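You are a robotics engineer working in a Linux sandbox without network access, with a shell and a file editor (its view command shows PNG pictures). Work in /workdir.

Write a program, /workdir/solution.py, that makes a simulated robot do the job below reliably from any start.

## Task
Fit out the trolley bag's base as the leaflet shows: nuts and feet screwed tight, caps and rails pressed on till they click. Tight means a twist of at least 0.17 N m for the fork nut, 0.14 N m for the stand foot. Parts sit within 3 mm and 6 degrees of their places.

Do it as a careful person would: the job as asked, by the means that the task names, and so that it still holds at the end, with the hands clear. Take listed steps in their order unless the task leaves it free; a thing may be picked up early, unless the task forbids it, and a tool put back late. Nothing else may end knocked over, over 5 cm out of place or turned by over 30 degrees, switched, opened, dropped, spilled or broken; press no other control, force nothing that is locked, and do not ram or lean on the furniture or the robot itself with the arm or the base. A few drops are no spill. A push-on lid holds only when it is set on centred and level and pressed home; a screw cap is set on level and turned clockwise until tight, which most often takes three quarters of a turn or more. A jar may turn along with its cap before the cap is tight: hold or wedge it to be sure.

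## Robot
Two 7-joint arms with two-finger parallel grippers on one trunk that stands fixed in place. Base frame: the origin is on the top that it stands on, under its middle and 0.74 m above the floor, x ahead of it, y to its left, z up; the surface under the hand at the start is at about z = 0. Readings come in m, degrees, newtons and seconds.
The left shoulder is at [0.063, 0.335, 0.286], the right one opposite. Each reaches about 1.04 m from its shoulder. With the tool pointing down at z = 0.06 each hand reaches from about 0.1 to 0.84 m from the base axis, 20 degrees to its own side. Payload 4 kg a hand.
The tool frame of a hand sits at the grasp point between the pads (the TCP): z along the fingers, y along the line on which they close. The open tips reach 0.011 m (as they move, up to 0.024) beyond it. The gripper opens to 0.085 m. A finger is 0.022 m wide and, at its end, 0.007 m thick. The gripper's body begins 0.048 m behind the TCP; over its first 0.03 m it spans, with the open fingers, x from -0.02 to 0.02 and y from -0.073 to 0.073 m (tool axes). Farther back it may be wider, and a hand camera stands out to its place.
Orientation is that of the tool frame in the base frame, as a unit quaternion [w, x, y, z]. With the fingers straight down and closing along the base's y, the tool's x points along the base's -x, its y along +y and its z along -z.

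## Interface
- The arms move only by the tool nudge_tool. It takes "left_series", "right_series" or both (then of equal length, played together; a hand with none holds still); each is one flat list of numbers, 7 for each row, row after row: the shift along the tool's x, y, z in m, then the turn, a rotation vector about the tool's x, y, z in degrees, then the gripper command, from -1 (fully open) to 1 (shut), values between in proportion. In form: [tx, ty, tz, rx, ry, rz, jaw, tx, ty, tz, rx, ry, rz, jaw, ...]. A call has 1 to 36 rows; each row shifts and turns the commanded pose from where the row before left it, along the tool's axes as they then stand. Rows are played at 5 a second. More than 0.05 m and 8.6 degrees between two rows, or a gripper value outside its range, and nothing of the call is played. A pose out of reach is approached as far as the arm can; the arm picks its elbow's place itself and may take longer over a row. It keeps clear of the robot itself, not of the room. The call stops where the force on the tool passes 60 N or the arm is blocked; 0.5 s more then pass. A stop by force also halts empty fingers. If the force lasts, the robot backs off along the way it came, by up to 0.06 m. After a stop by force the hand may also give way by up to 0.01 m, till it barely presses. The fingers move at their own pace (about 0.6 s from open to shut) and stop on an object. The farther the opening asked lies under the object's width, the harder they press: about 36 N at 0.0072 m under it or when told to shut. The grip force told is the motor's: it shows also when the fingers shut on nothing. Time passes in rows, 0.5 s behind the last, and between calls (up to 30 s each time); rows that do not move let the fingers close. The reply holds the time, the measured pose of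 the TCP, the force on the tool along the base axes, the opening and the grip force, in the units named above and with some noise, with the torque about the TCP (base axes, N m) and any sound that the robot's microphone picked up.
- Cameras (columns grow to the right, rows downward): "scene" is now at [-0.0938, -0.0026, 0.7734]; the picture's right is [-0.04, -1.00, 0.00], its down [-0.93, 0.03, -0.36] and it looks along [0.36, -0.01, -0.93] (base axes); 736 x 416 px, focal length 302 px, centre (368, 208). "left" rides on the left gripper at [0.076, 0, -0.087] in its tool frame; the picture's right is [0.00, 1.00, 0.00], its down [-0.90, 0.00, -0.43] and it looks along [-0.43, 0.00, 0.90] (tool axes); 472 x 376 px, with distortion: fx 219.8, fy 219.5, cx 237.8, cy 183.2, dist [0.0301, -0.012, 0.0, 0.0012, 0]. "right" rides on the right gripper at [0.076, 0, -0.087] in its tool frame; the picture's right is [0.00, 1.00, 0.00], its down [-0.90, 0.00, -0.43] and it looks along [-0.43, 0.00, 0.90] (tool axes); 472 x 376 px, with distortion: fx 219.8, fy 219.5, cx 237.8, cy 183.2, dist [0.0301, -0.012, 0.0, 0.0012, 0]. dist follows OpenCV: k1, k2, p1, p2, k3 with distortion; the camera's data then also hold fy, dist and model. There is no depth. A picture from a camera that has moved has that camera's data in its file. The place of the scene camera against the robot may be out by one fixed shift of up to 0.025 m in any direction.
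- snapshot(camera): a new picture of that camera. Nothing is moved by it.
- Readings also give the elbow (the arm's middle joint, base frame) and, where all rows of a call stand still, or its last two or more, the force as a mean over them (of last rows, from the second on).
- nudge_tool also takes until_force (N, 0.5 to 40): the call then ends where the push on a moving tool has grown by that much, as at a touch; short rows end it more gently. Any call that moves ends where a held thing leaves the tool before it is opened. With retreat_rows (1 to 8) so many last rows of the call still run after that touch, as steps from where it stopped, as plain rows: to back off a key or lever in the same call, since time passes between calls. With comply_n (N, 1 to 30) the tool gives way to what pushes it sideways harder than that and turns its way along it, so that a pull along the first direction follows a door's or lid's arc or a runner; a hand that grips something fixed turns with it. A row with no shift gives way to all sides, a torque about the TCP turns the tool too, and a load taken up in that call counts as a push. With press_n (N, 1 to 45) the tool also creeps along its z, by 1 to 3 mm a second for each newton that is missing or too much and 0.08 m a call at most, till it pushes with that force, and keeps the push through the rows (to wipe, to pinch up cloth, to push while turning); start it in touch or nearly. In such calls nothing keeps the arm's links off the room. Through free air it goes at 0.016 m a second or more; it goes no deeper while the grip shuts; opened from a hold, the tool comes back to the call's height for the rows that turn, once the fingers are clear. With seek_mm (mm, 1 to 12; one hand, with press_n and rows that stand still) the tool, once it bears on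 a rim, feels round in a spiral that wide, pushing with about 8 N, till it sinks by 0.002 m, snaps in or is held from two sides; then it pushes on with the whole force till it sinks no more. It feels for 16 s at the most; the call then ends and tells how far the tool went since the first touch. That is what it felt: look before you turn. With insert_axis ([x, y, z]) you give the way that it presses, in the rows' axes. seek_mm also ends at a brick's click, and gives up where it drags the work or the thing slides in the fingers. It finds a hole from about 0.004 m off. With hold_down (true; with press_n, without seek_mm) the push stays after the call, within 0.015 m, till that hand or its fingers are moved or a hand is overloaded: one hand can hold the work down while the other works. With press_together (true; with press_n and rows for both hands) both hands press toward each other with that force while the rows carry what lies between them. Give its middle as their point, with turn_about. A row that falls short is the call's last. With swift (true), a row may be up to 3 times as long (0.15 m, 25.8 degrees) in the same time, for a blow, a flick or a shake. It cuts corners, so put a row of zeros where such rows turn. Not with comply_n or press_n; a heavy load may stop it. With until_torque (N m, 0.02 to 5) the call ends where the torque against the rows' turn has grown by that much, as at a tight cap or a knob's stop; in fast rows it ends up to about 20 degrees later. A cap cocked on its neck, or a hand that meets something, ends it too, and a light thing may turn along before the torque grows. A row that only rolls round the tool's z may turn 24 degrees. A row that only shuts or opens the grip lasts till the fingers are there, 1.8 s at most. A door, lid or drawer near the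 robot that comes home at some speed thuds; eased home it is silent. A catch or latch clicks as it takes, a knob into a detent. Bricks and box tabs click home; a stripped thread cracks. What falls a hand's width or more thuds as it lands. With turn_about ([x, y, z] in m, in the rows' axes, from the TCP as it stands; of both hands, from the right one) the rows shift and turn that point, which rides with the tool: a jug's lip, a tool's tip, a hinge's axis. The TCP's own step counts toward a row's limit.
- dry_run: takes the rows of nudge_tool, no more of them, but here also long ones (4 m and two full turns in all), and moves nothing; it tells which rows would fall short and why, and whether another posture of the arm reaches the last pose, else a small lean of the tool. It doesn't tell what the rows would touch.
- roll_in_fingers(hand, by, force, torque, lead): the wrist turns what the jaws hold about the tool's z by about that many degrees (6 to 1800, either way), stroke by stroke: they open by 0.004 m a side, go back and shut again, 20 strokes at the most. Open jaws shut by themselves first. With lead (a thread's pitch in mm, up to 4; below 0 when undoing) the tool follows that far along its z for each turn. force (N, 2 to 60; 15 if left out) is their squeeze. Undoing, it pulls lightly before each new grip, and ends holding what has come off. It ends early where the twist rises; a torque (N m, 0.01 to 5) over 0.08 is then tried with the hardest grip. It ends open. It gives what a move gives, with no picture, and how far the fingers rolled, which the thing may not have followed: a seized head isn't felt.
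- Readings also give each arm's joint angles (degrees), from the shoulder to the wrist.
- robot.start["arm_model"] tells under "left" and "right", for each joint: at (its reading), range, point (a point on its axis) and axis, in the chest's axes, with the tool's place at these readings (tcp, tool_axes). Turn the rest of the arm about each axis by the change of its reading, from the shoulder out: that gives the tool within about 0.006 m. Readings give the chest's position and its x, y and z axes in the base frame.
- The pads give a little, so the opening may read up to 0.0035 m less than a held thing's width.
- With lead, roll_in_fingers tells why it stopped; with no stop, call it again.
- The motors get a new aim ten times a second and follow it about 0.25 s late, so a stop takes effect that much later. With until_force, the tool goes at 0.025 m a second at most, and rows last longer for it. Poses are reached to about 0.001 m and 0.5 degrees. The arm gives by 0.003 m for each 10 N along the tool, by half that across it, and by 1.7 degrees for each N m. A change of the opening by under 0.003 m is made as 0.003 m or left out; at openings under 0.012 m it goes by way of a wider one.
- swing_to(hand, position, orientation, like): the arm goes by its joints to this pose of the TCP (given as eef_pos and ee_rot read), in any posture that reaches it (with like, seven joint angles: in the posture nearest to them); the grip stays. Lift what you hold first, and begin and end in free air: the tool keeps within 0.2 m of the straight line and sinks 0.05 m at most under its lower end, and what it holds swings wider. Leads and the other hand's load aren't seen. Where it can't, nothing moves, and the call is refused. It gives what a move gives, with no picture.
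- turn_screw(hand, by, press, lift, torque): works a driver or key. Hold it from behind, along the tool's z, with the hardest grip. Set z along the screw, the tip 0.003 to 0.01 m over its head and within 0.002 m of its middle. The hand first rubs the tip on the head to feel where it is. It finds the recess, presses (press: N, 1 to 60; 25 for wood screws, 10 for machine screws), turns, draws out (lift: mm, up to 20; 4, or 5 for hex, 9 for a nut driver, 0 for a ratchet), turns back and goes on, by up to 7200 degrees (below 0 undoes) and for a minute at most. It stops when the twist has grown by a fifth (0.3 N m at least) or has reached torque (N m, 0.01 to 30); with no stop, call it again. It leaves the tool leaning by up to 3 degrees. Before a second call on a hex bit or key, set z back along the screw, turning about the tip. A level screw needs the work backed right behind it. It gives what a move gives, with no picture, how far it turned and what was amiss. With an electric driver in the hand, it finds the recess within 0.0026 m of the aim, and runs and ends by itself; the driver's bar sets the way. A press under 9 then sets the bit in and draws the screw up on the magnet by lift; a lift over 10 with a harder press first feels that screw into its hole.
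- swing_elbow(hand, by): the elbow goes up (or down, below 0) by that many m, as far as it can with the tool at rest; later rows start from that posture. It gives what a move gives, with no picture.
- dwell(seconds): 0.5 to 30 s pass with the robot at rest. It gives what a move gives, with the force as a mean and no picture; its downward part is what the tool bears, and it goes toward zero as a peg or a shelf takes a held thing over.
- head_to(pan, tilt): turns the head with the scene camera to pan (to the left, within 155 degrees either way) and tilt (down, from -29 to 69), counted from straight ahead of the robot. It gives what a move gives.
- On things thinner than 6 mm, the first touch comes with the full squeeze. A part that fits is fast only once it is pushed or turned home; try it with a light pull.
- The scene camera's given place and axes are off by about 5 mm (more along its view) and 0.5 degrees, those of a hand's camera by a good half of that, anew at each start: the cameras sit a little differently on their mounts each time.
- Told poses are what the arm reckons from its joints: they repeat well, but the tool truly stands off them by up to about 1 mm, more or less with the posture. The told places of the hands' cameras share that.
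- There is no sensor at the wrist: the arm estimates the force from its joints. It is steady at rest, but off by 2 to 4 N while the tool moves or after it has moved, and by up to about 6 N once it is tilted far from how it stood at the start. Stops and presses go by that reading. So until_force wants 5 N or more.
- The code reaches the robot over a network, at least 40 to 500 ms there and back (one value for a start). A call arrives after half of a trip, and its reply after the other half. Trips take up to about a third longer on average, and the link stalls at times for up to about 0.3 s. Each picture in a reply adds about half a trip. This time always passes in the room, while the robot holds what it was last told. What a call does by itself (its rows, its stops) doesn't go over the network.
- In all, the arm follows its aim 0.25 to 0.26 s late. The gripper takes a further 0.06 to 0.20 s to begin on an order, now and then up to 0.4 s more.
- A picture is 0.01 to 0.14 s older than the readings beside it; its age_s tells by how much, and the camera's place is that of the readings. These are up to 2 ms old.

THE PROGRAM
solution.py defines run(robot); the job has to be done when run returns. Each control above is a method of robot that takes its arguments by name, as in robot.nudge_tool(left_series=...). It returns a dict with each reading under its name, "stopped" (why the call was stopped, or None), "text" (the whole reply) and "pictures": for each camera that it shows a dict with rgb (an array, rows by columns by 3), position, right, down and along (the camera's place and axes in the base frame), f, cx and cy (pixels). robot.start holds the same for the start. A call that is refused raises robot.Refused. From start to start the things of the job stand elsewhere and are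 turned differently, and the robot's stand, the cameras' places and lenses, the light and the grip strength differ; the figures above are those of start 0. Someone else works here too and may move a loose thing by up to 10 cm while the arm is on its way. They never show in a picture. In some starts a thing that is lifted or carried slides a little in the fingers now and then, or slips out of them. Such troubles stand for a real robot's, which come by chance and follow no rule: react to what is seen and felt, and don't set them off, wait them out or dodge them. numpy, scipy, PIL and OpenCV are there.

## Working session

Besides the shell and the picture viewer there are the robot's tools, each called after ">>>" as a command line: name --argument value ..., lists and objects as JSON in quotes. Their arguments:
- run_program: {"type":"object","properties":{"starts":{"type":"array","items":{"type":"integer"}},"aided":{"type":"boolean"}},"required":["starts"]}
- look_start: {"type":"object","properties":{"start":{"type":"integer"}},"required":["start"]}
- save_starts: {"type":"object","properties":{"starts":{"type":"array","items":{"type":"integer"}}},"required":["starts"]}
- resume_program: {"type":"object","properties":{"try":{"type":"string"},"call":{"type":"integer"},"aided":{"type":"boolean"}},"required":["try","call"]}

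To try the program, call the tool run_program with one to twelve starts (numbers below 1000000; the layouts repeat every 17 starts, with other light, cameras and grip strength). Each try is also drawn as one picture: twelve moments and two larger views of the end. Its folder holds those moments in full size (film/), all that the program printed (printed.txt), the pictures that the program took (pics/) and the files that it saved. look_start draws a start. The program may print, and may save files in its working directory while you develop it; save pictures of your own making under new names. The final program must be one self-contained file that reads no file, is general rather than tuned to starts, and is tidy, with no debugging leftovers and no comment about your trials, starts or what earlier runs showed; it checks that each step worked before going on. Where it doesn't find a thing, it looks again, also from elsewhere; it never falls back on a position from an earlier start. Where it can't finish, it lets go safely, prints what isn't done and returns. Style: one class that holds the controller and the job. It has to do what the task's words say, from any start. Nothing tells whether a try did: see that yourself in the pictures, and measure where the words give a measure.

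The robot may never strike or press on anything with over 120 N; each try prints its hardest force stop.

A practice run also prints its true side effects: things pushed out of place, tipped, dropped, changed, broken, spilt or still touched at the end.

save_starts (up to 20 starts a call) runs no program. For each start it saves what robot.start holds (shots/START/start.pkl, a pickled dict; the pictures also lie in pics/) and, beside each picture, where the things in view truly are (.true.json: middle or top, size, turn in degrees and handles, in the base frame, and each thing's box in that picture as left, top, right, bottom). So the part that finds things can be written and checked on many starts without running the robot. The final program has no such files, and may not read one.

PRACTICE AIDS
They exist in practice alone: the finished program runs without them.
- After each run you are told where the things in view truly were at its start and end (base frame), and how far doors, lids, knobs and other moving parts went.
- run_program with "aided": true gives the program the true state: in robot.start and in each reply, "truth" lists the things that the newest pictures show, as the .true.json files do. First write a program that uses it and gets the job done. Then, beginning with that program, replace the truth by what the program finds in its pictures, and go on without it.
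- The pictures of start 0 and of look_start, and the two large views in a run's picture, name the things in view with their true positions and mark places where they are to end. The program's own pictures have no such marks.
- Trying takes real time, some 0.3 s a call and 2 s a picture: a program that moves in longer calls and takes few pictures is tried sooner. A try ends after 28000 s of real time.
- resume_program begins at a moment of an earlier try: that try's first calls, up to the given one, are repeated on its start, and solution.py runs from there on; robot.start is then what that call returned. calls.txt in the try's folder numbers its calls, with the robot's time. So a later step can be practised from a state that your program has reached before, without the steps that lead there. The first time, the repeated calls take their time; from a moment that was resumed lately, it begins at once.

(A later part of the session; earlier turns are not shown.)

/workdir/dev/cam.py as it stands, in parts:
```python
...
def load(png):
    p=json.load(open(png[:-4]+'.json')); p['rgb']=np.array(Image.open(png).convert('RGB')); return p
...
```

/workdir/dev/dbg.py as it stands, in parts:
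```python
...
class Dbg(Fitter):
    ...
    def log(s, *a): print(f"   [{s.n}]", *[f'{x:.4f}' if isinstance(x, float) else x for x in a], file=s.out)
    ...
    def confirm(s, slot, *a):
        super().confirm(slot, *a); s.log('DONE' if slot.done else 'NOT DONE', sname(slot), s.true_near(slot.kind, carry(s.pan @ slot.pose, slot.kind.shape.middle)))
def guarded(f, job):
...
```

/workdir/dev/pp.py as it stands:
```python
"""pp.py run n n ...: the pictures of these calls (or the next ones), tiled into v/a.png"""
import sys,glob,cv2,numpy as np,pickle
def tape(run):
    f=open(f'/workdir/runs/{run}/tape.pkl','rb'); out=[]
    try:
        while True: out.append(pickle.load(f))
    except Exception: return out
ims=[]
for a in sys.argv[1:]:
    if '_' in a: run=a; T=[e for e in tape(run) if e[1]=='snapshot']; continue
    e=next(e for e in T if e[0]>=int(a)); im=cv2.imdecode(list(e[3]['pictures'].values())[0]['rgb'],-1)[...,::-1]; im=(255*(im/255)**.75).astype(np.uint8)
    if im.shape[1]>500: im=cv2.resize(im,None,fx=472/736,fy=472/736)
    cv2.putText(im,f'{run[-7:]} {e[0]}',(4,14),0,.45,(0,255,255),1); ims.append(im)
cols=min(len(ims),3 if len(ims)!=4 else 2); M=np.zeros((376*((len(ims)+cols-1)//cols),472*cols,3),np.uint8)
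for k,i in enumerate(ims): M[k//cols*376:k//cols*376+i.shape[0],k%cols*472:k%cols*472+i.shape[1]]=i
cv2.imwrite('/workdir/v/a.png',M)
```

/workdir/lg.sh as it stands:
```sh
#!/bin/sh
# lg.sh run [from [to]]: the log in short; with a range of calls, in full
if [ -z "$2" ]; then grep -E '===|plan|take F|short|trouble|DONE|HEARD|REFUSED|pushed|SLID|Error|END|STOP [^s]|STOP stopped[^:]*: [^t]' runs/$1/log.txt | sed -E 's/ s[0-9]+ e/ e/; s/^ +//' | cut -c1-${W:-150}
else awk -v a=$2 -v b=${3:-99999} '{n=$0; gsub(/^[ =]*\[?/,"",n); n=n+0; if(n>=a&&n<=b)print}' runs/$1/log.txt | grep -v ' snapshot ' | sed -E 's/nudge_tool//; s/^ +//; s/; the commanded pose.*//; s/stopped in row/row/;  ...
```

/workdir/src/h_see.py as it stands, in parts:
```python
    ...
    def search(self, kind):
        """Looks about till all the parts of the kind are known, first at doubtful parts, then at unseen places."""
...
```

>>> run_program --starts '[0,1,2,3,5,6,7,8,9,10,14,16]' --aided true

```text
start 0: the program ran to its end; ended at 1586 s after 660 calls; force stops 0; side effects: none; picture: runs/016_start0/film.png
truly, at the start (base frame, m): grab handle middle [0.442, -0.302, 0.026], turned 163.0 degrees; wheel fork middle [0.461, 0.282, 0.033], turned 100.0 degrees; trolley wheel middle [0.455, 0.085, 0.037], turned -29.0 degrees; axle pin middle [0.32, 0.208, 0.027], turned -180.0 degrees; wheel fork middle [0.341, -0.495, 0.024], turned -87.0 degrees; trolley wheel middle [0.455, -0.245, 0.037], turned -29.0 degrees; axle pin middle [0.321, -0.367, 0.027], turned 0.0 degrees; fork nut middle [0.061, 0.093, 0.008], turned 124.0 degrees; axle cap middle [0.267, 0.23, 0.026], turned 180.0 degrees; skid rail middle [0.392, 0.21, 0.018], turned 79.0 degrees; stand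 foot middle [0.06, 0.215, 0.031], turned -76.0 degrees; handle cap middle [0.187, 0.1, 0.016], turned 127.0 degrees; axle cap middle [0.267, -0.39, 0.026], turned 0.0 degrees; skid rail middle [0.349, 0.311, 0.016], turned -23.0 degrees; stand foot middle [0.235, -0.288, 0.04], turned -95.0 degrees; handle cap middle [0.227, -0.356, 0.016], turned -14.0 degrees
truly, at the end (base frame, m): grab handle middle [0.225, -0.078, 0.054], turned -90.0 degrees; wheel fork middle [0.33, -0.186, 0.061], turned -89.0 degrees; trolley wheel middle [0.353, 0.03, 0.072], turned 0.0 degrees; axle pin middle [0.353, 0.031, 0.072], turned -180.0 degrees; wheel fork middle [0.329, 0.029, 0.061], turned -90.0 degrees; trolley wheel middle [0.353, -0.186, 0.071], turned -179.0 degrees; axle pin middle [0.324, -0.079, 0.044], turned 23.0 degrees; fork nut middle [0.297, -0.186, 0.051], turned 45.0 degrees; axle cap middle [0.353, 0.002, 0.072], turned -180.0 degrees; skid rail middle [0.421, 0.171, 0.018], turned 90.0 degrees; stand foot middle [0.225, 0.03, 0.068], turned -129.0 degrees; handle cap middle [0.225, -0.03, 0.05], turned 134.0 degrees; fork nut middle [0.297, 0.03, 0.051], turned -41.0 degrees; axle cap middle [0.267, -0.389, 0.026], turned 0.0 degrees; skid rail middle [0.349, 0.313, 0.016], turned -23.0 degrees; stand foot middle [0.225, -0.186, 0.068], turned -116.0 degrees
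+++++++-+-++--+++ 1586

start 1: the program ran to its end; ended at 1377 s after 528 calls; force stops 0; side effects: none; picture: runs/016_start1/film.png
truly, at the start (base frame, m): grab handle middle [0.385, -0.428, 0.026], turned -84.0 degrees; wheel fork middle [0.437, 0.155, 0.033], turned -90.0 degrees; trolley wheel middle [0.455, 0.085, 0.037], turned 8.0 degrees; axle pin middle [0.32, 0.208, 0.027], turned -180.0 degrees; wheel fork middle [0.471, -0.445, 0.033], turned 89.0 degrees; trolley wheel middle [0.455, -0.245, 0.037], turned 7.0 degrees; axle pin middle [0.321, -0.367, 0.027], turned 0.0 degrees; fork nut middle [0.127, 0.207, 0.008], turned 142.0 degrees; axle cap middle [0.267, 0.23, 0.026], turned 180.0 degrees; skid rail middle [0.374, 0.308, 0.016], turned 123.0 degrees; stand foot middle [0.241, 0.093, 0.04], turned 6.0 degrees; handle cap middle [0.279, 0.147, 0.016], turned 79.0 degrees; fork nut middle [0.224, -0.417, 0.017], turned -34.0 degrees; axle cap middle [0.267, -0.39, 0.026], turned 0.0 degrees; skid rail middle [0.361, 0.194, 0.018], turned 175.0 degrees; stand foot middle [0.071, -0.208, 0.031], turned -136.0 degrees
truly, at the end (base frame, m): grab handle middle [0.224, -0.079, 0.054], turned -90.0 degrees; wheel fork middle [0.328, -0.188, 0.061], turned -90.0 degrees; trolley wheel middle [0.352, 0.028, 0.072], turned 0.0 degrees; axle pin middle [0.352, 0.029, 0.072], turned 180.0 degrees; wheel fork middle [0.329, 0.028, 0.061], turned -90.0 degrees; trolley wheel middle [0.352, -0.188, 0.072], turned 179.0 degrees; axle pin middle [0.352, -0.19, 0.072], turned 0.0 degrees; fork nut middle [0.296, 0.028, 0.051], turned 91.0 degrees; axle cap middle [0.352, 0.0, 0.072], turned 180.0 degrees; skid rail middle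 [0.323, -0.122, 0.046], turned 90.0 degrees; stand foot middle [0.224, 0.028, 0.068], turned 18.0 degrees; handle cap middle [0.224, -0.032, 0.05], turned 70.0 degrees; fork nut middle [0.296, -0.188, 0.051], turned 3.0 degrees; axle cap middle [0.352, -0.16, 0.072], turned 180.0 degrees; skid rail middle [0.323, -0.038, 0.046], turned 90.0 degrees; stand foot middle [0.224, -0.188, 0.068], turned -134.0 degrees
+++++++++++++++++ 1377

start 2: the program ran to its end; ended at 1470 s after 611 calls; force stops 0; side effects: none; picture: runs/016_start2/film.png
truly, at the start (base frame, m): grab handle middle [0.368, -0.463, 0.026], turned 99.0 degrees; wheel fork middle [0.437, 0.155, 0.033], turned -90.0 degrees; trolley wheel middle [0.455, 0.085, 0.037], turned 18.0 degrees; axle pin middle [0.32, 0.208, 0.027], turned -180.0 degrees; wheel fork middle [0.467, -0.35, 0.033], turned 93.0 degrees; trolley wheel middle [0.455, -0.245, 0.037], turned 18.0 degrees; axle pin middle [0.321, -0.367, 0.027], turned 0.0 degrees; fork nut middle [0.057, 0.094, 0.008], turned -14.0 degrees; axle cap middle [0.267, 0.23, 0.026], turned 180.0 degrees; skid rail middle [0.395, 0.289, 0.018], turned -98.0 degrees; stand foot middle [0.295, 0.364, 0.016], turned 171.0 degrees; handle cap middle [0.119, 0.184, 0.007], turned 82.0 degrees; fork nut middle [0.217, -0.417, 0.017], turned 113.0 degrees; axle cap middle [0.267, -0.39, 0.026], turned 0.0 degrees; skid rail middle [0.398, 0.227, 0.018], turned 97.0 degrees; stand foot middle [0.233, -0.321, 0.04], turned 66.0 degrees
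truly, at the end (base frame, m): grab handle middle [0.224, -0.08, 0.054], turned -90.0 degrees; wheel fork middle [0.33, -0.188, 0.061], turned -90.0 degrees; trolley wheel middle [0.352, 0.028, 0.072], turned 0.0 degrees; wheel fork middle [0.329, 0.027, 0.061], turned -90.0 degrees; trolley wheel middle [0.353, -0.187, 0.072], turned 0.0 degrees; axle pin middle [0.353, -0.19, 0.072], turned 0.0 degrees; fork nut middle [0.296, 0.028, 0.051], turned -87.0 degrees; axle cap middle [0.352, 0.0, 0.072], turned -180.0 degrees; skid rail middle [0.323, -0.122, 0.046], turned -89.0 degrees; stand foot middle [0.224, -0.189, 0.068], turned 126.0 degrees; handle cap middle [0.224, -0.033, 0.05], turned 90.0 degrees; fork nut middle [0.296, -0.188, 0.051], turned 137.0 degrees; axle cap middle [0.353, -0.16, 0.072], turned 180.0 degrees; skid rail middle [0.323, -0.038, 0.046], turned 90.0 degrees; stand foot middle [0.224, 0.027, 0.068], turned -2.0 degrees; handle cap middle [0.224, -0.129, 0.05], turned -124.0 degrees
+++++++++++++++++ 1470

start 3: the program ran to its end; ended at 1646 s after 623 calls; force stops 0; side effects: none; picture: runs/016_start3/film.png
truly, at the start (base frame, m): grab handle middle [0.367, -0.009, 0.026], turned -94.0 degrees; wheel fork middle [0.464, 0.484, 0.033], turned -24.0 degrees; trolley wheel middle [0.455, 0.385, 0.037], turned -17.0 degrees; axle pin middle [0.32, 0.508, 0.027], turned -180.0 degrees; wheel fork middle [0.345, -0.241, 0.024], turned 100.0 degrees; trolley wheel middle [0.455, 0.055, 0.037], turned -17.0 degrees; axle pin middle [0.32, -0.068, 0.027], turned 0.0 degrees; fork nut middle [0.244, 0.469, 0.017], turned -54.0 degrees; axle cap middle [0.267, 0.53, 0.026], turned 180.0 degrees; skid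 rail middle [0.415, 0.599, 0.018], turned 144.0 degrees; fork nut middle [0.131, -0.143, 0.008], turned 21.0 degrees; axle cap middle [0.267, -0.09, 0.026], turned 0.0 degrees; skid rail middle [0.522, 0.605, 0.009], turned -162.0 degrees; stand foot middle [0.184, 0.037, 0.04], turned 47.0 degrees; handle cap middle [0.192, -0.049, 0.016], turned -36.0 degrees; trolley pan middle [0.29, 0.22, 0.034], turned -90.0 degrees
truly, at the end (base frame, m): grab handle middle [0.223, 0.221, 0.054], turned -90.0 degrees; wheel fork middle [0.329, 0.328, 0.061], turned -90.0 degrees; trolley wheel middle [0.35, 0.113, 0.072], turned 0.0 degrees; wheel fork middle [0.328, 0.113, 0.061], turned -90.0 degrees; trolley wheel middle [0.351, 0.328, 0.072], turned 0.0 degrees; axle pin middle [0.351, 0.33, 0.072], turned 180.0 degrees; fork nut middle [0.295, 0.112, 0.051], turned -168.0 degrees; axle cap middle [0.35, 0.14, 0.072], turned 0.0 degrees; skid rail middle [0.322, 0.262, 0.046], turned 90.0 degrees; stand foot middle [0.223, 0.112, 0.068], turned -156.0 degrees; handle cap middle [0.223, 0.172, 0.05], turned 103.0 degrees; fork nut middle [0.295, 0.328, 0.051], turned 152.0 degrees; axle cap middle [0.351, 0.3, 0.072], turned -180.0 degrees; skid rail middle [0.426, -0.133, 0.018], turned 175.0 degrees; stand foot middle [0.223, 0.328, 0.068], turned 109.0 degrees; handle cap middle [0.223, 0.268, 0.05], turned 94.0 degrees
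+++++++++++++-+++ 1646

start 5: the program ran to its end; ended at 1673 s after 683 calls; force stops 0; side effects: none; picture: runs/016_start5/film.png
truly, at the start (base frame, m): grab handle middle [0.287, -0.386, 0.023], turned -41.0 degrees; wheel fork middle [0.492, 0.301, 0.033], turned -23.0 degrees; trolley wheel middle [0.455, 0.185, 0.037], turned -86.0 degrees; axle pin middle [0.32, 0.308, 0.027], turned -180.0 degrees; wheel fork middle [0.469, -0.306, 0.033], turned -28.0 degrees; trolley wheel middle [0.455, -0.145, 0.037], turned -86.0 degrees; axle pin middle [0.32, -0.268, 0.027], turned 0.0 degrees; fork nut middle [0.166, 0.402, 0.012], turned 104.0 degrees; axle cap middle [0.267, 0.33, 0.026], turned 180.0 degrees; skid rail middle [0.512, 0.389, 0.016], turned 108.0 degrees; stand foot middle [0.137, 0.233, 0.031], turned 18.0 degrees; handle cap middle [0.292, 0.203, 0.016], turned 89.0 degrees; fork nut middle [0.102, -0.25, 0.008], turned -90.0 degrees; axle cap middle [0.267, -0.29, 0.026], turned 0.0 degrees; skid rail middle [0.375, 0.35, 0.018], turned -158.0 degrees; stand foot middle [0.123, -0.106, 0.031], turned -24.0 degrees
truly, at the end (base frame, m): grab handle middle [0.224, 0.019, 0.054], turned 90.0 degrees; wheel fork middle [0.329, -0.089, 0.061], turned -91.0 degrees; trolley wheel middle [0.352, -0.09, 0.072], turned 179.0 degrees; axle pin middle [0.348, 0.019, 0.044], turned 21.0 degrees; wheel fork middle [0.329, 0.127, 0.061], turned -91.0 degrees; trolley wheel middle [0.352, 0.127, 0.071], turned 179.0 degrees; axle pin middle [0.352, -0.101, 0.072], turned -1.0 degrees; fork nut middle [0.296, -0.089, 0.051], turned -1.0 degrees; axle cap middle [0.267, 0.329, 0.026], turned 180.0 degrees; skid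 rail middle [0.323, -0.023, 0.046], turned 90.0 degrees; stand foot middle [0.224, -0.089, 0.068], turned -102.0 degrees; handle cap middle [0.224, 0.067, 0.05], turned 55.0 degrees; fork nut middle [0.296, 0.127, 0.051], turned -131.0 degrees; axle cap middle [0.44, 0.018, 0.018], turned -10.0 degrees; skid rail middle [0.323, 0.061, 0.046], turned 89.0 degrees; stand foot middle [0.224, 0.127, 0.068], turned 23.0 degrees
++++++----+++++++ 1673

start 6: the program ran to its end; ended at 1463 s after 520 calls; force stops 0; side effects: none; picture: runs/016_start6/film.png
truly, at the start (base frame, m): grab handle middle [0.437, -0.332, 0.026], turned 171.0 degrees; wheel fork middle [0.438, 0.261, 0.033], turned -74.0 degrees; trolley wheel middle [0.455, 0.185, 0.037], turned -126.0 degrees; axle pin middle [0.32, 0.308, 0.027], turned -180.0 degrees; wheel fork middle [0.45, -0.228, 0.033], turned -141.0 degrees; trolley wheel middle [0.455, -0.145, 0.037], turned -126.0 degrees; axle pin middle [0.321, -0.267, 0.027], turned 0.0 degrees; fork nut middle [0.283, 0.391, 0.017], turned -105.0 degrees; axle cap middle [0.267, 0.33, 0.026], turned 180.0 degrees; skid rail middle [0.481, 0.381, 0.018], turned -52.0 degrees; stand foot middle [0.075, 0.185, 0.031], turned -85.0 degrees; handle cap middle [0.204, 0.292, 0.016], turned 2.0 degrees; fork nut middle [0.16, -0.289, 0.012], turned 87.0 degrees; axle cap middle [0.267, -0.29, 0.026], turned 0.0 degrees; skid rail middle [0.44, 0.315, 0.018], turned -90.0 degrees; stand foot middle [0.124, -0.1, 0.031], turned -172.0 degrees
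truly, at the end (base frame, m): grab handle middle [0.224, 0.02, 0.054], turned -90.0 degrees; wheel fork middle [0.328, -0.088, 0.061], turned -90.0 degrees; trolley wheel middle [0.351, -0.088, 0.072], turned 180.0 degrees; axle pin middle [0.352, 0.129, 0.072], turned -180.0 degrees; wheel fork middle [0.329, 0.127, 0.061], turned -90.0 degrees; trolley wheel middle [0.352, 0.126, 0.072], turned -180.0 degrees; axle pin middle [0.351, -0.09, 0.072], turned 0.0 degrees; fork nut middle [0.296, 0.128, 0.051], turned -166.0 degrees; axle cap middle [0.352, -0.061, 0.072], turned 0.0 degrees; skid rail middle [0.323, 0.062, 0.046], turned -90.0 degrees; stand foot middle [0.224, -0.088, 0.068], turned -149.0 degrees; handle cap middle [0.475, 0.088, 0.016], turned -71.0 degrees; fork nut middle [0.296, -0.088, 0.051], turned 134.0 degrees; axle cap middle [0.352, 0.099, 0.072], turned -180.0 degrees; skid rail middle [0.323, -0.022, 0.046], turned -90.0 degrees; stand foot middle [0.224, 0.128, 0.068], turned -166.0 degrees
++++++++++++++++- 1463

start 7: the program ran to its end; ended at 1661 s after 653 calls; force stops 0; side effects: none; picture: runs/016_start7/film.png
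truly, at the start (base frame, m): grab handle middle [0.432, -0.244, 0.026], turned -19.0 degrees; wheel fork middle [0.437, 0.255, 0.033], turned -90.0 degrees; trolley wheel middle [0.455, 0.185, 0.037], turned -38.0 degrees; axle pin middle [0.32, 0.308, 0.027], turned -180.0 degrees; wheel fork middle [0.315, -0.437, 0.024], turned 72.0 degrees; trolley wheel middle [0.455, -0.145, 0.037], turned -38.0 degrees; axle pin middle [0.321, -0.267, 0.027], turned 0.0 degrees; fork nut middle [0.225, 0.357, 0.017], turned -96.0 degrees; axle cap middle [0.267, 0.33, 0.026], turned 180.0 degrees; skid rail middle [0.393, 0.397, 0.018], turned 5.0 degrees; stand foot middle [0.051, 0.198, 0.031], turned 36.0 degrees; handle cap middle [0.185, 0.316, 0.016], turned -166.0 degrees; fork nut middle [0.186, -0.431, 0.008], turned 24.0 degrees; axle cap middle [0.267, -0.29, 0.026], turned 0.0 degrees; skid rail middle [0.309, 0.403, 0.017], turned 162.0 degrees; stand foot middle [0.114, -0.125, 0.031], turned 143.0 degrees
truly, at the end (base frame, m): grab handle middle [0.223, 0.021, 0.054], turned -90.0 degrees; wheel fork middle [0.328, -0.088, 0.061], turned -90.0 degrees; trolley wheel middle [0.351, 0.129, 0.072], turned 0.0 degrees; axle pin middle [0.351, -0.089, 0.072], turned 0.0 degrees; wheel fork middle [0.329, 0.129, 0.061], turned -90.0 degrees; trolley wheel middle [0.351, -0.087, 0.072], turned 0.0 degrees; fork nut middle [0.295, -0.088, 0.051], turned 137.0 degrees; axle cap middle [0.351, -0.06, 0.072], turned -1.0 degrees; skid rail middle [0.323, 0.062, 0.046], turned -90.0 degrees; stand foot middle [0.223, -0.088, 0.068], turned 55.0 degrees; handle cap middle [0.224, 0.068, 0.05], turned 165.0 degrees; fork nut middle [0.296, 0.128, 0.051], turned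 77.0 degrees; axle cap middle [0.351, 0.101, 0.072], turned 0.0 degrees; skid rail middle [0.322, -0.022, 0.046], turned 90.0 degrees; stand foot middle [0.224, 0.128, 0.068], turned -164.0 degrees; handle cap middle [0.223, -0.028, 0.05], turned -163.0 degrees
+++++++++++++++++ 1661

start 8: the program ran to its end; ended at 1669 s after 599 calls; force stops 0; side effects: none; picture: runs/016_start8/film.png
truly, at the start (base frame, m): grab handle middle [0.377, -0.271, 0.025], turned 97.0 degrees; wheel fork middle [0.437, 0.355, 0.033], turned -90.0 degrees; trolley wheel middle [0.455, 0.285, 0.037], turned -61.0 degrees; axle pin middle [0.32, 0.408, 0.027], turned -180.0 degrees; wheel fork middle [0.458, -0.118, 0.033], turned -90.0 degrees; trolley wheel middle [0.455, -0.045, 0.037], turned -62.0 degrees; axle pin middle [0.32, -0.168, 0.027], turned 0.0 degrees; fork nut middle [0.151, 0.299, 0.008], turned 98.0 degrees; axle cap middle [0.267, 0.43, 0.026], turned 180.0 degrees; skid rail middle [0.395, 0.487, 0.018], turned 133.0 degrees; stand foot middle [0.132, 0.373, 0.016], turned -90.0 degrees; handle cap middle [0.231, 0.512, 0.008], turned 175.0 degrees; fork nut middle [0.134, -0.212, 0.008], turned 150.0 degrees; axle cap middle [0.267, -0.19, 0.026], turned 0.0 degrees; skid rail middle [0.44, 0.415, 0.018], turned -90.0 degrees; stand foot middle [0.252, -0.075, 0.04], turned 130.0 degrees
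truly, at the end (base frame, m): grab handle middle [0.224, 0.12, 0.054], turned -90.0 degrees; wheel fork middle [0.329, 0.011, 0.061], turned -90.0 degrees; trolley wheel middle [0.352, 0.011, 0.072], turned -180.0 degrees; wheel fork middle [0.329, 0.228, 0.061], turned -90.0 degrees; trolley wheel middle [0.352, 0.227, 0.072], turned 180.0 degrees; axle pin middle [0.352, 0.009, 0.072], turned 0.0 degrees; fork nut middle [0.296, 0.012, 0.051], turned 33.0 degrees; axle cap middle [0.352, 0.039, 0.072], turned -180.0 degrees; skid rail middle [0.323, 0.161, 0.046], turned 90.0 degrees; stand foot middle [0.132, 0.373, 0.016], turned -90.0 degrees; handle cap middle [0.224, 0.072, 0.05], turned 103.0 degrees; fork nut middle [0.296, 0.228, 0.051], turned 139.0 degrees; axle cap middle [0.352, 0.2, 0.072], turned -180.0 degrees; skid rail middle [0.323, 0.077, 0.046], turned -90.0 degrees; stand foot middle [0.224, 0.228, 0.068], turned -161.0 degrees; handle cap middle [0.224, 0.168, 0.05], turned 154.0 degrees
solution.py:34: RuntimeWarning: invalid value encountered in divide
  return v / np.linalg.norm(v, axis=-1, keepdims=True)
+++++++++++-+++++ 1669

start 9: the program ran to its end; ended at 1436 s after 636 calls; force stops 0; side effects: none; picture: runs/016_start9/film.png
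truly, at the start (base frame, m): grab handle middle [0.407, -0.375, 0.024], turned 132.0 degrees; wheel fork middle [0.437, 0.255, 0.033], turned -90.0 degrees; trolley wheel middle [0.455, 0.185, 0.037], turned -27.0 degrees; axle pin middle [0.32, 0.308, 0.027], turned -180.0 degrees; wheel fork middle [0.439, -0.232, 0.033], turned 36.0 degrees; trolley wheel middle [0.455, -0.145, 0.037], turned -28.0 degrees; axle pin middle [0.32, -0.268, 0.027], turned 0.0 degrees; fork nut middle [0.236, 0.208, 0.017], turned 138.0 degrees; axle cap middle [0.267, 0.33, 0.026], turned 180.0 degrees; skid rail middle [0.393, 0.384, 0.018], turned 71.0 degrees; stand foot middle [0.181, 0.215, 0.04], turned -114.0 degrees; handle cap middle [0.133, 0.188, 0.007], turned -9.0 degrees; fork nut middle [0.125, -0.248, 0.008], turned 93.0 degrees; axle cap middle [0.267, -0.29, 0.026], turned 0.0 degrees; skid rail middle [0.398, 0.312, 0.018], turned 83.0 degrees; stand foot middle [0.125, -0.14, 0.031], turned 39.0 degrees
truly, at the end (base frame, m): grab handle middle [0.225, 0.019, 0.054], turned -90.0 degrees; wheel fork middle [0.329, -0.088, 0.061], turned -90.0 degrees; trolley wheel middle [0.352, -0.088, 0.072], turned 0.0 degrees; wheel fork middle [0.33, 0.127, 0.061], turned -90.0 degrees; trolley wheel middle [0.352, 0.127, 0.072], turned 0.0 degrees; fork nut middle [0.297, 0.127, 0.051], turned 117.0 degrees; axle cap middle [0.353, -0.061, 0.072], turned 0.0 degrees; skid rail middle [0.324, -0.023, 0.046], turned 90.0 degrees; stand foot middle [0.225, -0.089, 0.068], turned -126.0 degrees; handle cap middle [0.225, 0.067, 0.05], turned 63.0 degrees; fork nut middle [0.476, 0.09, 0.021], turned -179.0 degrees; axle cap middle [0.352, 0.1, 0.072], turned -180.0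 degrees; skid rail middle [0.324, 0.061, 0.046], turned 90.0 degrees; stand foot middle [0.225, 0.127, 0.068], turned 46.0 degrees; handle cap middle [0.225, -0.029, 0.05], turned 75.0 degrees; lining middle [0.129, -0.706, 0.015], its own corners [[0.091, -0.736, 0.001], [0.041, -0.669, 0.001], [0.091, -0.667, 0.028], [0.211, -0.781, 0.001]], 31% lying open
+++-+++++++++++++ 1436

start 10: the program ran to its end; ended at 1557 s after 560 calls; force stops 0; side effects: none; picture: runs/016_start10/film.png
truly, at the start (base frame, m): grab handle middle [0.469, -0.377, 0.024], turned 102.0 degrees; wheel fork middle [0.309, 0.242, 0.033], turned -92.0 degrees; trolley wheel middle [0.455, 0.185, 0.037], turned -8.0 degrees; axle pin middle [0.32, 0.308, 0.027], turned -180.0 degrees; wheel fork middle [0.437, -0.215, 0.033], turned -90.0 degrees; trolley wheel middle [0.455, -0.145, 0.037], turned -8.0 degrees; axle pin middle [0.321, -0.267, 0.027], turned 0.0 degrees; fork nut middle [0.291, 0.387, 0.017], turned -120.0 degrees; axle cap middle [0.267, 0.33, 0.026], turned 180.0 degrees; skid rail middle [0.351, 0.406, 0.017], turned -165.0 degrees; stand foot middle [0.189, 0.358, 0.04], turned 163.0 degrees; handle cap middle [0.158, 0.285, 0.008], turned -60.0 degrees; fork nut middle [0.205, -0.342, 0.017], turned 118.0 degrees; axle cap middle [0.267, -0.29, 0.026], turned 0.0 degrees; skid rail middle [0.421, 0.318, 0.018], turned 92.0 degrees; stand foot middle [0.265, -0.237, 0.04], turned 26.0 degrees
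truly, at the end (base frame, m): grab handle middle [0.225, 0.02, 0.054], turned 90.0 degrees; wheel fork middle [0.329, -0.087, 0.061], turned -90.0 degrees; trolley wheel middle [0.352, -0.087, 0.071], turned -180.0 degrees; axle pin middle [0.474, -0.047, 0.016], turned -157.0 degrees; wheel fork middle [0.329, 0.129, 0.061], turned -90.0 degrees; trolley wheel middle [0.352, 0.129, 0.071], turned -180.0 degrees; axle pin middle [0.321, -0.267, 0.027], turned 0.0 degrees; fork nut middle [0.297, -0.087, 0.051], turned -133.0 degrees; axle cap middle [0.266, 0.331, 0.026], turned 180.0 degrees; skid rail middle [0.324, -0.021, 0.046], turned 90.0 degrees; stand foot middle [0.189, 0.359, 0.04], turned 163.0 degrees; handle cap middle [0.158, 0.285, 0.008], turned -60.0 degrees; fork nut middle [0.296, 0.129, 0.051], turned 27.0 degrees; axle cap middle [0.267, -0.289, 0.026], turned 0.0 degrees; skid rail middle [0.323, 0.063, 0.046], turned 90.0 degrees; stand foot middle [0.224, 0.129, 0.068], turned 1.0 degrees
++++++----+-++++- 1557

start 14: the program ran to its end; ended at 1580 s after 641 calls; force stops 0; side effects: none; picture: runs/016_start14/film.png
truly, at the start (base frame, m): grab handle middle [0.393, -0.115, 0.026], turned -59.0 degrees; wheel fork middle [0.437, 0.455, 0.033], turned -90.0 degrees; trolley wheel middle [0.455, 0.385, 0.037], turned -46.0 degrees; axle pin middle [0.32, 0.508, 0.027], turned -180.0 degrees; wheel fork middle [0.484, -0.044, 0.033], turned -163.0 degrees; trolley wheel middle [0.455, 0.055, 0.037], turned -46.0 degrees; axle pin middle [0.32, -0.068, 0.027], turned 0.0 degrees; fork nut middle [0.258, 0.574, 0.017], turned -92.0 degrees; axle cap middle [0.267, 0.53, 0.026], turned 180.0 degrees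; skid rail middle [0.435, 0.599, 0.018], turned 101.0 degrees; stand foot middle [0.238, 0.446, 0.04], turned -50.0 degrees; fork nut middle [0.117, -0.098, 0.008], turned -173.0 degrees; axle cap middle [0.267, -0.09, 0.026], turned 0.0 degrees; skid rail middle [0.44, 0.515, 0.018], turned -90.0 degrees; stand foot middle [0.272, 0.008, 0.04], turned 66.0 degrees; handle cap middle [0.186, -0.144, 0.016], turned 79.0 degrees
truly, at the end (base frame, m): grab handle middle [0.223, 0.221, 0.054], turned 90.0 degrees; wheel fork middle [0.328, 0.328, 0.061], turned -90.0 degrees; trolley wheel middle [0.351, 0.328, 0.072], turned 0.0 degrees; axle pin middle [0.35, 0.111, 0.072], turned 0.0 degrees; wheel fork middle [0.328, 0.113, 0.061], turned -90.0 degrees; trolley wheel middle [0.35, 0.114, 0.072], turned 180.0 degrees; axle pin middle [0.351, 0.339, 0.072], turned 180.0 degrees; fork nut middle [0.295, 0.112, 0.051], turned 163.0 degrees; axle cap middle [0.266, 0.53, 0.026], turned 180.0 degrees; skid rail middle [0.322, 0.178, 0.046], turned 90.0 degrees; stand foot middle [0.223, 0.113, 0.068], turned -47.0 degrees; handle cap middle [0.223, 0.173, 0.05], turned 169.0 degrees; fork nut middle [0.295, 0.328, 0.051], turned 174.0 degrees; axle cap middle [0.35, 0.141, 0.072], turned 180.0 degrees; skid rail middle [0.322, 0.262, 0.046], turned 90.0 degrees; stand foot middle [0.223, 0.329, 0.068], turned 141.0 degrees
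++++++-+-++++++++ 1580

start 16: the program ran to its end; ended at 1494 s after 620 calls; force stops 0; side effects: none; picture: runs/016_start16/film.png
truly, at the start (base frame, m): grab handle middle [0.391, -0.334, 0.024], turned -97.0 degrees; wheel fork middle [0.451, 0.343, 0.033], turned 176.0 degrees; trolley wheel middle [0.405, 0.235, 0.037], turned -24.0 degrees; axle pin middle [0.27, 0.358, 0.027], turned -180.0 degrees; wheel fork middle [0.33, -0.169, 0.033], turned -14.0 degrees; trolley wheel middle [0.405, -0.095, 0.037], turned -24.0 degrees; axle pin middle [0.271, -0.217, 0.027], turned 0.0 degrees; axle cap middle [0.217, 0.38, 0.026], turned 180.0 degrees; skid rail middle [0.39, 0.415, 0.018], turned -90.0 degrees; stand foot middle [0.2, 0.327, 0.04], turned 93.0 degrees; handle cap middle [0.114, 0.246, 0.008], turned 79.0 degrees; fork nut middle [0.108, -0.264, 0.012], turned 89.0 degrees; axle cap middle [0.217, -0.24, 0.026], turned 0.0 degrees; skid rail middle [0.308, 0.344, 0.018], turned -177.0 degrees; stand foot middle [0.14, -0.123, 0.04], turned -169.0 degrees; handle cap middle [0.063, -0.256, 0.007], turned -52.0 degrees
truly, at the end (base frame, m): grab handle middle [0.174, 0.07, 0.054], turned -90.0 degrees; wheel fork middle [0.279, -0.037, 0.061], turned -90.0 degrees; trolley wheel middle [0.302, -0.037, 0.072], turned 0.0 degrees; axle pin middle [0.302, -0.039, 0.072], turned 180.0 degrees; wheel fork middle [0.279, 0.179, 0.061], turned -90.0 degrees; trolley wheel middle [0.302, 0.178, 0.072], turned 0.0 degrees; axle pin middle [0.302, 0.18, 0.072], turned 180.0 degrees; fork nut middle [0.246, 0.179, 0.051], turned -57.0 degrees; axle cap middle [0.345, 0.139, 0.017], turned -15.0 degrees; skid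 rail middle [0.273, 0.113, 0.046], turned -90.0 degrees; stand foot middle [0.174, 0.178, 0.068], turned 143.0 degrees; handle cap middle [0.174, 0.022, 0.05], turned -34.0 degrees; fork nut middle [0.113, -0.291, 0.012], turned -78.0 degrees; axle cap middle [0.298, 0.134, 0.045], turned -109.0 degrees; skid rail middle [0.273, 0.029, 0.046], turned 90.0 degrees; stand foot middle [0.174, -0.038, 0.068], turned -150.0 degrees
+++-++++--+++++++ 1494
```

```bash
cd /workdir && cat > bad.py <<'EOF'
"""bad.py runprefix [kind]: one line for each attempt of slots that took more than one"""
import sys,glob,re,collections
for d in sorted(glob.glob(f'/workdir/runs/{sys.argv[1]}*'),key=lambda d:int(d.split('start')[1])):
    try: L=open(d+'/log.txt').read()
    except Exception: continue
    A=collections.OrderedDict()
    for blk in L.split('=== ')[1:]:
        m=re.match(r'\[(\d+)\] t(\d+) cpu\d+ (.*) try',blk); ev=[]
        for l in blk.split('\n')[1:]:
            if p:=re.search(r'plan (l|r)\w+ .*lean(\d+) .*rest (.*)',l): ev.append(p[1]+(p[2] if int(p[2])>3 else '')+('' if p[3]=='None' else ' stage'))
            elif 'plan None' in l: ev.append('noplan')
            elif 'take False' in l: ev.append('notake')
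            elif p:=re.search(r'short (\S+)',l): ev.append(f's{float(p[1])*1000:.0f}')
            elif p:=re.search(r'trouble (.*)',l): ev.append('T:'+re.sub(r'^the \w+ \w+ ','',p[1])[:22])
            elif p:=re.search(r'confirm (\S+) (\S+)',l): ev.append('c'+(f'{float(p[1])*1000:.0f}' if p[1]!='None' else 'N')+('' if p[2]=='True' else '!fast'))
            elif 'SLID' in l: ev.append('slid')
            elif 'HEARD' in l: ev.append(l.split('HEARD: ')[1].split()[0].lower())
            elif 'NOT DONE' in l: ev.append('NO')
            elif 'REFUSED' in l: ev.append('refused')
            elif 'Error' in l: ev.append(l[:60])
            elif re.search(r'STOP (?!the twist|stopped in row \d+ \(\w+ hand\): touch)',l): ev.append('STOP')
        A.setdefault(m[3],[]).append(f'[{m[1]}]'+' '.join(ev))
    out=[f'   {k}: '+' '.join(v) for k,v in A.items() if (len(sys.argv)>2 and sys.argv[2] in k) or (len(sys.argv)==2 and (re.search(r'T:|NO|notake|noplan|STOP|Error|thud|crack|refused',' '.join(v)) or len(re.findall(r' s-?\d',' '.join(v)))>1))]
    if out: print(d.split('/')[-1]); print('\n'.join(out))
EOF
python3 bad.py 016
```

```text
016_start0
   fork nut R: [109]r8 stage notake [116]r8 stage [133]r s6 c0
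   wheel R: [177]r s-0 c14 NO [196]s-0 c-0
   axle pin L: [208]r slid s14 s35 s46 s35 T:doesn't go into its pl [247]r7 notake [253]r9 s1 c0
   axle pin R: [274]r s50 s49 s49 s48 T:doesn't go into its pl [313]r notake [316]r5 slid s48 s48 s47 s47 T:doesn't go into its pl [355]r7 notake
016_start1
   wheel L: [131]r s-1 c6 NO [151]s-0 c0
   wheel R: [163]r s0 c6 NO [182]s-0 c-0
   axle pin L: [194]r notake [197]r s0 c0
   axle cap R: [272]r15 slid s1 T:doesn't go into its pl [315]r7 s-0 snap c-0
016_start2
   wheel L: [148]r slid s-3 c6 NO [168]s-1 c0
   wheel R: [180]r s-0 c6 NO [199]s-1 c6 NO [211]s-0 c-0
   axle cap R: [298]r15 slid slid s1 T:doesn't go into its pl [341]r7 slid s1 T:doesn't go into its pl [383]r7 slid s0 snap c-0
016_start3
   wheel L: [132]l s-2 c6 NO [152]s-0 c-0
   axle pin L: [183]l s14 s1 c1 [270]s0 c0 [313]s-0 c0
   axle pin R: [207]l s1 c4 NO [227]s0 c0
   axle cap L: [239]l s1 T:doesn't go into its pl [282]l s0 T:doesn't go into its pl [325]l s0 snap c0
   stand foot R: [419]l48 stage refused [438]l s5 c0
   skid rail R: [483]l7 stage [503]l notake [508]l7 stage refused refused refused refused [526]l notake
016_start5
   fork nut R: [121]l32 stage notake [128]l27 stage notake [135]l30 stage slid [152]l s6 c0
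   axle pin L: [215]l slid s41 s41 s42 s42 T:doesn't go into its pl slid [252]l10 notake [256]l s49 s50 s50 s18 T:doesn't go into its pl [295]l6 slid s16 s16 s46 s25 T:doesn't go into its pl
   axle cap R: [354]l s1 T:doesn't go into its pl [397]l7 s0 T:doesn't go into its pl [440]l7 slid s-0 T:doesn't go into its pl [483]l7 s-0 T:doesn't go into its pl slid
   skid rail R: [583]l8 s6 s6 snap c-0
016_start6
   axle pin R: [210]l s1 c4 NO [231]s0 c0
   handle cap R: [468]r38 stage notake [476]r30 stage slid [495]r notake [499]r45 stage slid
016_start7
   wheel L: [150]l slid s34 s-2 c6 NO [174]s-1 c-0
   axle pin R: [225]l slid s47 s47 s47 s47 T:doesn't go into its pl [264]l6 s49 s38 s50 s24 T:doesn't go into its pl [303]l6 s1 c1
   axle cap L: [323]l slid s1 T:doesn't go into its pl [367]l8 notake [370]l8 slid s1 snap c0
   handle cap L: [553]r refused refused refused refused refused notake [569]r s3 snap c0
   handle cap R: [590]l22 stage [608]l slid snap s2 c5 NO [629]s1 c3
016_start8
   wheel R: [155]r15 slid s-2 c6 NO [175]s-0 c6 NO [187]s-0 c-0
   axle pin L: [199]l s16 s46 s48 s1 c2 [295]s-0 c0 [338]s0 c0
   axle pin R: [232]noplan T:no axle pin can be tak [232]l s46 s1 c0
   axle cap L: [257]l15 notake [263]l s1 T:doesn't go into its pl [307]l slid s1 T:doesn't go into its pl [350]l s0 snap c-0
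   stand foot R: [444]noplan T:no stand foot can be t [444]noplan T:no stand foot can be t [448]noplan T:no stand foot can be t [451]noplan T:no stand foot can be t
   skid rail R: [475]l s6 s6 s6 s-0 snap c0
016_start9
   fork nut R: [92]l8 stage STOP T:slipped out of the fin [104]l notake [112]l30 stage [131]l53 stage notake
   wheel R: [158]l slid s36 s-2 c-0
   axle pin L: [181]l s5 s1 c1 [268]s-0 c0
   axle pin R: [205]l s1 c4 NO [225]s0 c0 [379]s0 c0
   axle cap L: [237]l s0 T:doesn't go into its pl [280]l8 s0 snap c0
   axle cap R: [315]l15 STOP T:slipped out of the fin [327]l30 stage [347]l s-0 T:doesn't go into its pl [391]l7 slid s1 snap c0
   stand foot R: [449]r refused refused refused refused refused refused refused refused notake [462]r s5 c0
   grab handle L: [530]r8 notake [538]r9 s14 s0 c1
016_start10
   axle pin L: [171]l s52 s51 s52 s3 T:doesn't go into its pl slid [210]l notake [213]l5 slid s48 s48 s47 s47 T:doesn't go into its pl slid [252]l6 notake
   axle pin R: [255]l7 slid s49 s50 s50 slid s50 T:doesn't go into its pl [294]l notake [297]l8 slid s50 s50 s50 s47 T:doesn't go into its pl slid [336]l4 notake
   stand foot R: [361]r notake [368]r T:finds no clear way [376]r T:finds no clear way [383]r T:finds no clear way
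   skid rail R: [413]l9 STOP T:slipped out of the fin [425]l slid s5 snap c-0
   grab handle L: [448]l32 stage notake [455]l31 stage [474]l s2 c-0
   handle cap L: [495]l23 stage [512]l thud T:slipped out of the fin [524]l s8 snap c0
   handle cap R: [550]l30 stage notake [554]noplan T:no handle cap can be t [554]r8 stage notake [559]noplan T:no handle cap can be t
016_start14
   wheel R: [135]l s-1 c6 NO [154]s-0 c-0
   axle pin L: [166]l s15 s15 slid s23 s46 T:doesn't go into its pl [205]l s50 s49 s49 s49 T:doesn't go into its pl [244]l slid s1 c2 [319]s0 c0
   axle pin R: [264]l s14 s1 c2
   axle cap L: [288]l s1 T:doesn't go into its pl [331]l notake [334]l slid s0 T:doesn't go into its pl
   handle cap L: [527]r7 stage [544]r s2 snap c5 NO [566]s0 c5 NO [583]s1 c4
016_start16
   fork nut L: [67]l51 notake [74]l42 notake [81]l42 s17 s7 c0
   fork nut R: [109]l30 stage notake [121]l30 stage notake [125]l38 stage T:finds no clear way [145]noplan T:no fork nut can be tak slid
   wheel L: [176]l slid s34 s-2 c0
   axle pin R: [240]l11 notake [243]l15 s0 c4 NO [263]s1 c0
   axle cap L: [275]l slid s1 cN!fast NO [311]l15 s0 c1!fast NO [349]c1!fast NO [362]c1!fast NO
   axle cap R: [375]l45 stage notake [382]l notake [388]l38 stage notake [391]noplan T:no axle cap can be tak
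   grab handle L: [484]r6 notake [492]r8 stage [509]r s0 c-0
   handle cap R: [572]noplan T:no handle cap can be t [574]r15 stage [591]r notake [597]r s1 snap c0
```

```bash
cd /workdir && cat > dev/r3.py <<'EOF'
"""true in-hand moves in each hold"""
import sys,pickle,glob,numpy as np,re
from scipy.spatial.transform import Rotation
np.set_printoptions(precision=1,suppress=True,linewidth=200)
def tape(d):
    f=open(d+'/tape.pkl','rb')
    try:
        while True: yield pickle.load(f)
    except Exception: return
tot=0
for d in sorted(glob.glob(f'/workdir/runs/{sys.argv[1]}*')):
    held={int(m[1]):m[2] for l in open(d+'/log.txt') if (m:=re.match(r'(\d+) t\d+ \w+ .*?([lr])\[.* H\[',l))}
    last=None; ep=None
    for n,nm,k,r in tape(d):
        if isinstance(r,str) or nm=='snapshot': continue
        if n not in held: last=None; continue
        h='left' if held[n]=='l' else 'right'; R=Rotation.from_quat(np.roll(r[h+'_ee_rot'],-1)).as_matrix(); p=np.array(r[h+'_eef_pos'])
        t=min(r['truth'],key=lambda t:np.linalg.norm(t['centre']-p)); c=(t['centre']-p)@R*1000
        if last is None: tot+=1; first=n; touched=False
        elif last[0]==t['name'] and not touched and 'until_force' not in k and (np.linalg.norm(c-last[1])>2.2 or abs(t['tilt']-last[2])>3 and nm!='swing_to'):
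            print(d[-7:],n,f'+{n-first}',nm[:5],t['name'],'d',c-last[1],'tilt',last[2],t['tilt'],'down',-R[2],'w',round(r[h+'_gripper_width']*1000,1),round(last[3]*1000,1))
        touched|='until_force' in k
        last=t['name'],c,t['tilt'],r[h+'_gripper_width']
print(tot)
EOF
python3 dev/r3.py 016
```

```text
_start0 58 +1 swing wheel fork d [-1.2  0.3  1.8] tilt 0 2 down [ 0. -0.  1.] w 38.1 38.1
_start0 329 +3 nudge axle pin d [-0.  -0.7  0.2] tilt 90 97 down [ 0.1 -0.   1. ] w 16.1 16.1
_start0 430 +3 nudge stand foot d [-0.4 -0.2  4.4] tilt 1 2 down [-0. -0.  1.] w 30.8 31.5
_start0 588 +1 swing grab handle d [-0.5  0.9  2.5] tilt 0 0 down [-0.  0.  1.] w 19.9 19.9
_start0 650 +3 nudge stand foot d [-0.4 50.5 -0.3] tilt 0 0 down [-0.  0.  1.] w 16.4 16.4
_start0 653 +6 nudge grab handle d [ 0.6 -0.4 -3.3] tilt 0 0 down [-0.  0.  1.] w 16.4 16.4
_start1 60 +4 nudge wheel fork d [ 0.5 -0.9  2.7] tilt 0 4 down [ 0. -0.  1.] w 38.0 38.0
_start1 518 +3 nudge stand foot d [ 0.1 49.   0.4] tilt 0 0 down [-0. -0.  1.] w 16.8 16.8
_start1 521 +6 nudge grab handle d [ 0.7 -0.  -3. ] tilt 0 0 down [-0.  0.  1.] w 16.8 16.8
start10 226 +3 nudge axle pin d [ 0.1  0.4 -0.1] tilt 90 97 down [ 0.1 -0.   1. ] w 16.1 16.1
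start10 268 +3 nudge axle pin d [0.  0.2 0.6] tilt 95 89 down [-0.1  0.   1. ] w 16.1 16.1
start10 425 +1 swing skid rail d [ 19.2  -6.5 118.5] tilt 10 0 down [0.1 0.  1. ] w 0.0 18.0
start10 509 +3 nudge axle pin d [-34.4   0.2 -84. ] tilt 90 90 down [ 0.4 -0.   0.9] w 17.3 17.3
start10 541 +3 nudge stand foot d [ -0.  -49.2   0.1] tilt 0 0 down [ 0. -0.  1.] w 16.8 16.8
start16 153 +5 nudge fork nut d [-2.9 -3.1  3.7] tilt 90 90 down [-0.6  0.3  0.8] w 84.7 23.4
start16 156 +1 nudge fork nut d [-27.8  13.7  39. ] tilt 90 90 down [-0.6  0.3  0.8] w 84.7 84.7
start16 157 +2 nudge fork nut d [-6.   2.7  7.7] tilt 90 90 down [-0.6  0.3  0.8] w 84.7 84.7
start16 159 +4 swing trolley wheel d [ 79.  -51.2   0.4] tilt 90 90 down [ 0. -0.  1.] w 84.7 84.7
start16 160 +5 swing trolley wheel d [-130.4  -30.9    0.1] tilt 90 90 down [ 0. -0.  1.] w 84.7 84.7
start16 162 +7 swing wheel fork d [159.  -17.3   0.2] tilt 0 0 down [-0. -0.  1.] w 84.7 84.7
start16 163 +8 swing wheel fork d [-175.2 -141.1    0.2] tilt 0 0 down [0. 0. 1.] w 84.7 84.7
start16 547 +3 nudge axle pin d [-55.3  -0.1 -73.8] tilt 90 90 down [0.6 0.  0.8] w 16.8 16.8
start16 564 +3 nudge stand foot d [ 0.2 50.1 -0. ] tilt 0 0 down [-0. -0.  1.] w 16.8 16.8
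start16 567 +6 nudge grab handle d [ 0.3 -0.4 -3.5] tilt 0 0 down [-0.  0.  1.] w 16.8 16.8
_start2 601 +3 nudge stand foot d [ -0.6 -50.1   0.3] tilt 0 0 down [-0. -0.  1.] w 16.8 16.8
_start2 604 +6 nudge grab handle d [ 0.  -0.4 -3.6] tilt 0 0 down [-0. -0.  1.] w 16.8 16.8
_start5 267 +1 swing axle pin d [ 1.8 -0.8 -1.4] tilt 90 91 down [ 0. -0.  1.] w 15.6 15.6
_start5 308 +3 nudge axle pin d [-0.3 -0.6  0.5] tilt 95 91 down [0.1 0.  1. ] w 15.6 15.6
_start5 345 +1 swing axle pin d [-0.6  2.   0.7] tilt 95 90 down [-0.  0.  1.] w 15.6 15.6
_start5 669 +1 nudge stand foot d [-0.5  0.6 38.9] tilt 0 0 down [-0.  0.  1.] w 16.8 16.8
_start5 673 +5 nudge stand foot d [-3.2 52.   1.4] tilt 0 0 down [-0.  0.  1.] w 16.8 16.8
_start5 676 +8 nudge grab handle d [ 0.3  0.2 -2.6] tilt 0 0 down [-0.  0.  1.] w 16.8 16.8
_start6 443 +3 nudge axle pin d [ 11.7   0.3 -89.7] tilt 90 90 down [-0.1 -0.   1. ] w 16.7 16.7
_start6 460 +3 nudge stand foot d [ -0.6 -49.1  -1.1] tilt 0 0 down [-0. -0.  1.] w 16.7 16.7
_start6 463 +6 nudge grab handle d [-0.3  0.  -2.7] tilt 0 0 down [-0. -0.  1.] w 16.7 16.7
_start7 241 +6 nudge axle pin d [-0.3 -0.5 -0.6] tilt 90 85 down [0.1 0.  1. ] w 15.6 15.6
_start7 622 +3 nudge stand foot d [ -0.8 -50.    1.2] tilt 0 0 down [-0.  0.  1.] w 16.8 16.8
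_start7 625 +6 nudge grab handle d [ 0.8  0.1 -5.4] tilt 0 0 down [-0.  0.  1.] w 16.8 16.8
269
```

```bash
cd /workdir && W=200 ./lg.sh 016_start0 274 300 | grep -v "pan share\|  [-+] \|aim"; python3 dev/pp.py 016_start0 279 286 289 016_start10 186 016_start7 240 016_start5 270
```

```text
[274]   pan [289.7 -81.9  37.3] [-0.06  0.05 -0.17]
[274]   standoff [0.64 0.58 0.26 0.3  0.19 0.28 0.16 0.2 ] 40.6062
[274] confirm 0.0005 True
[274] DONE axle pin L true-est [-0.1  1.6 -0. ] yaw180.0 tilt90
=== [274] t798 cpu54 axle pin R try 1
[274] plan right axle pin[ 320 -368   26]z-0.01 s1926 e0.69 g0.8 cost5.2 lean1 w16 open32 rest None
275 t800   r[353.4  57.1 148.5] l2 y0 w50.4 F[ 0  1 -1]
276 t804 swing_to  r[ 369.3 -398.9  156.4] l1 y-1 w50.4 F[ 1 -1  0] dq63 off1
278 t805   r[ 319.5 -398.   146.3] l1 y-1 w50.4 F[1 0 1]
279 t807   r[ 319.3 -398.1  100.4] l1 y-1 w50.4 F[0 0 0]
281 t810   r[ 319.5 -397.8   98.6] l2 y0 w32.5 F[0 0 0]
282 t813  {'until_force': 6} r[ 319.7 -399.9   43. ] l2 y0 w32.5 F[-1 -1 -1]
283 t814   r[ 319.6 -399.9   42.9] l2 y0 w15.7 F[-1 -1 -1]
284 t816   r[ 319.4 -399.3  152.7] l2 y0 w15.7 F[ 0 -1  1] H[ 1.8  0.7 -4.7]t90
[284] take True
285 t818 swing_to  r[ 301.2 -275.5  152.1] l0 y-0 w15.7 F[1 0 0] dq25 off3 H[ 2.5  0.7 -4.4]t88
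[286]   held share [0.67 0.67 0.45 0.59] 157.9458
[286]   held [-0.9 -0.4 -0.3] [-0.   -1.28  0.31] true-est [1.  2.4 4.5] yaw-9.0 tilt88
[286]   pan [289.4 -81.7  36.9] [-0.02 -0.1  -0.03]
287 t819   r[ 351.6 -277.9  151.6] l1 y0 w15.7 F[-1  0  0] H[ 1.6  0.6 -4.3]t87
288 t821   r[ 352.  -277.7   90.7] l1 y0 w15.7 F[ 2 -1  2] H[ 1.4  0.2 -4.2]t87
[289]   held share [0.6  0.65 0.56 0.56] 165.9451
[289]   held [-1.   0.2 -0.1] [-0.01 -1.18  0.88] true-est [-0.3  2.3  4.4] yaw-13.0 tilt87
[289]   pan [289.2 -81.6  36.7] [ 0.04 -0.08  0.05]
290 t822   r[ 351.1 -274.6   91.1] l1 y1 w15.7 F[ 1 -2  1] H[ 2.3  0.4 -4.7]t87
291 t824  {'until_force': 6} r[ 351.2 -271.1   91.1] l1 y1 w15.7 F[ 0 -2  0] H[ 1.8  0.2 -4.7]t87 STOP row 4: touch
[291] short 0.0496
292 t824   r[ 351.3 -274.7   91.1] l1 y1 w15.7 F[ 1 -1  0] H[ 1.4  0.1 -4.8]t87
[293]   held share [0.62 0.61 0.46 0.43] 158.1836
[293]   held [-1.  -0.5 -0.2] [-0.   -1.1   0.05] true-est [0.6 2.4 4.9] yaw-14.0 tilt87
[293]   pan [291.1 -80.6  37.1] [ 0.13  0.05 -0.88]
294 t826   r[ 351.3 -274.6   91. ] l1 y-1 w15.7 F[ 0 -1  0] H[ 1.3  0.3 -4.9]t87
295 t827  {'until_force': 6} r[ 351.1 -270.8   90.9] l1 y-1 w15.7 F[ 2 -1 -1] H[ 1.5  0.5 -5. ]t87 STOP row 4: touch
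[295] short 0.0493
296 t828   r[ 351.  -274.2   90.8] l1 y-1 w15.7 F[1 0 0] H[ 1.9  0.6 -5. ]t87
[297]   held share [0.63 0.55 0.44 0.48] 158.2135
[297]   held [-1.  -0.4 -0.1] [-0.01 -0.96  0.13] true-est [1.  2.9 5.2] yaw-17.0 tilt87
[297]   pan [289.9 -81.5  36.8] [-0.04  0.02 -0.28]
298 t830   r[ 351.3 -274.5   92.9] l1 y-0 w15.7 F[1 0 0] H[ 2.2  0.6 -4.9]t87
299 t831  {'until_force': 6} r[ 351.1 -270.5   92.5] l1 y-0 w15.7 F[1 1 0] H[ 2.2  0.8 -5.3]t86 STOP row 4: touch
[299] short 0.0490
300 t832   r[ 351.1 -274.9   92.6] l1 y-0 w15.7 F[ 1  1 -1] H[ 1.6  0.8 -5.3]t86
```

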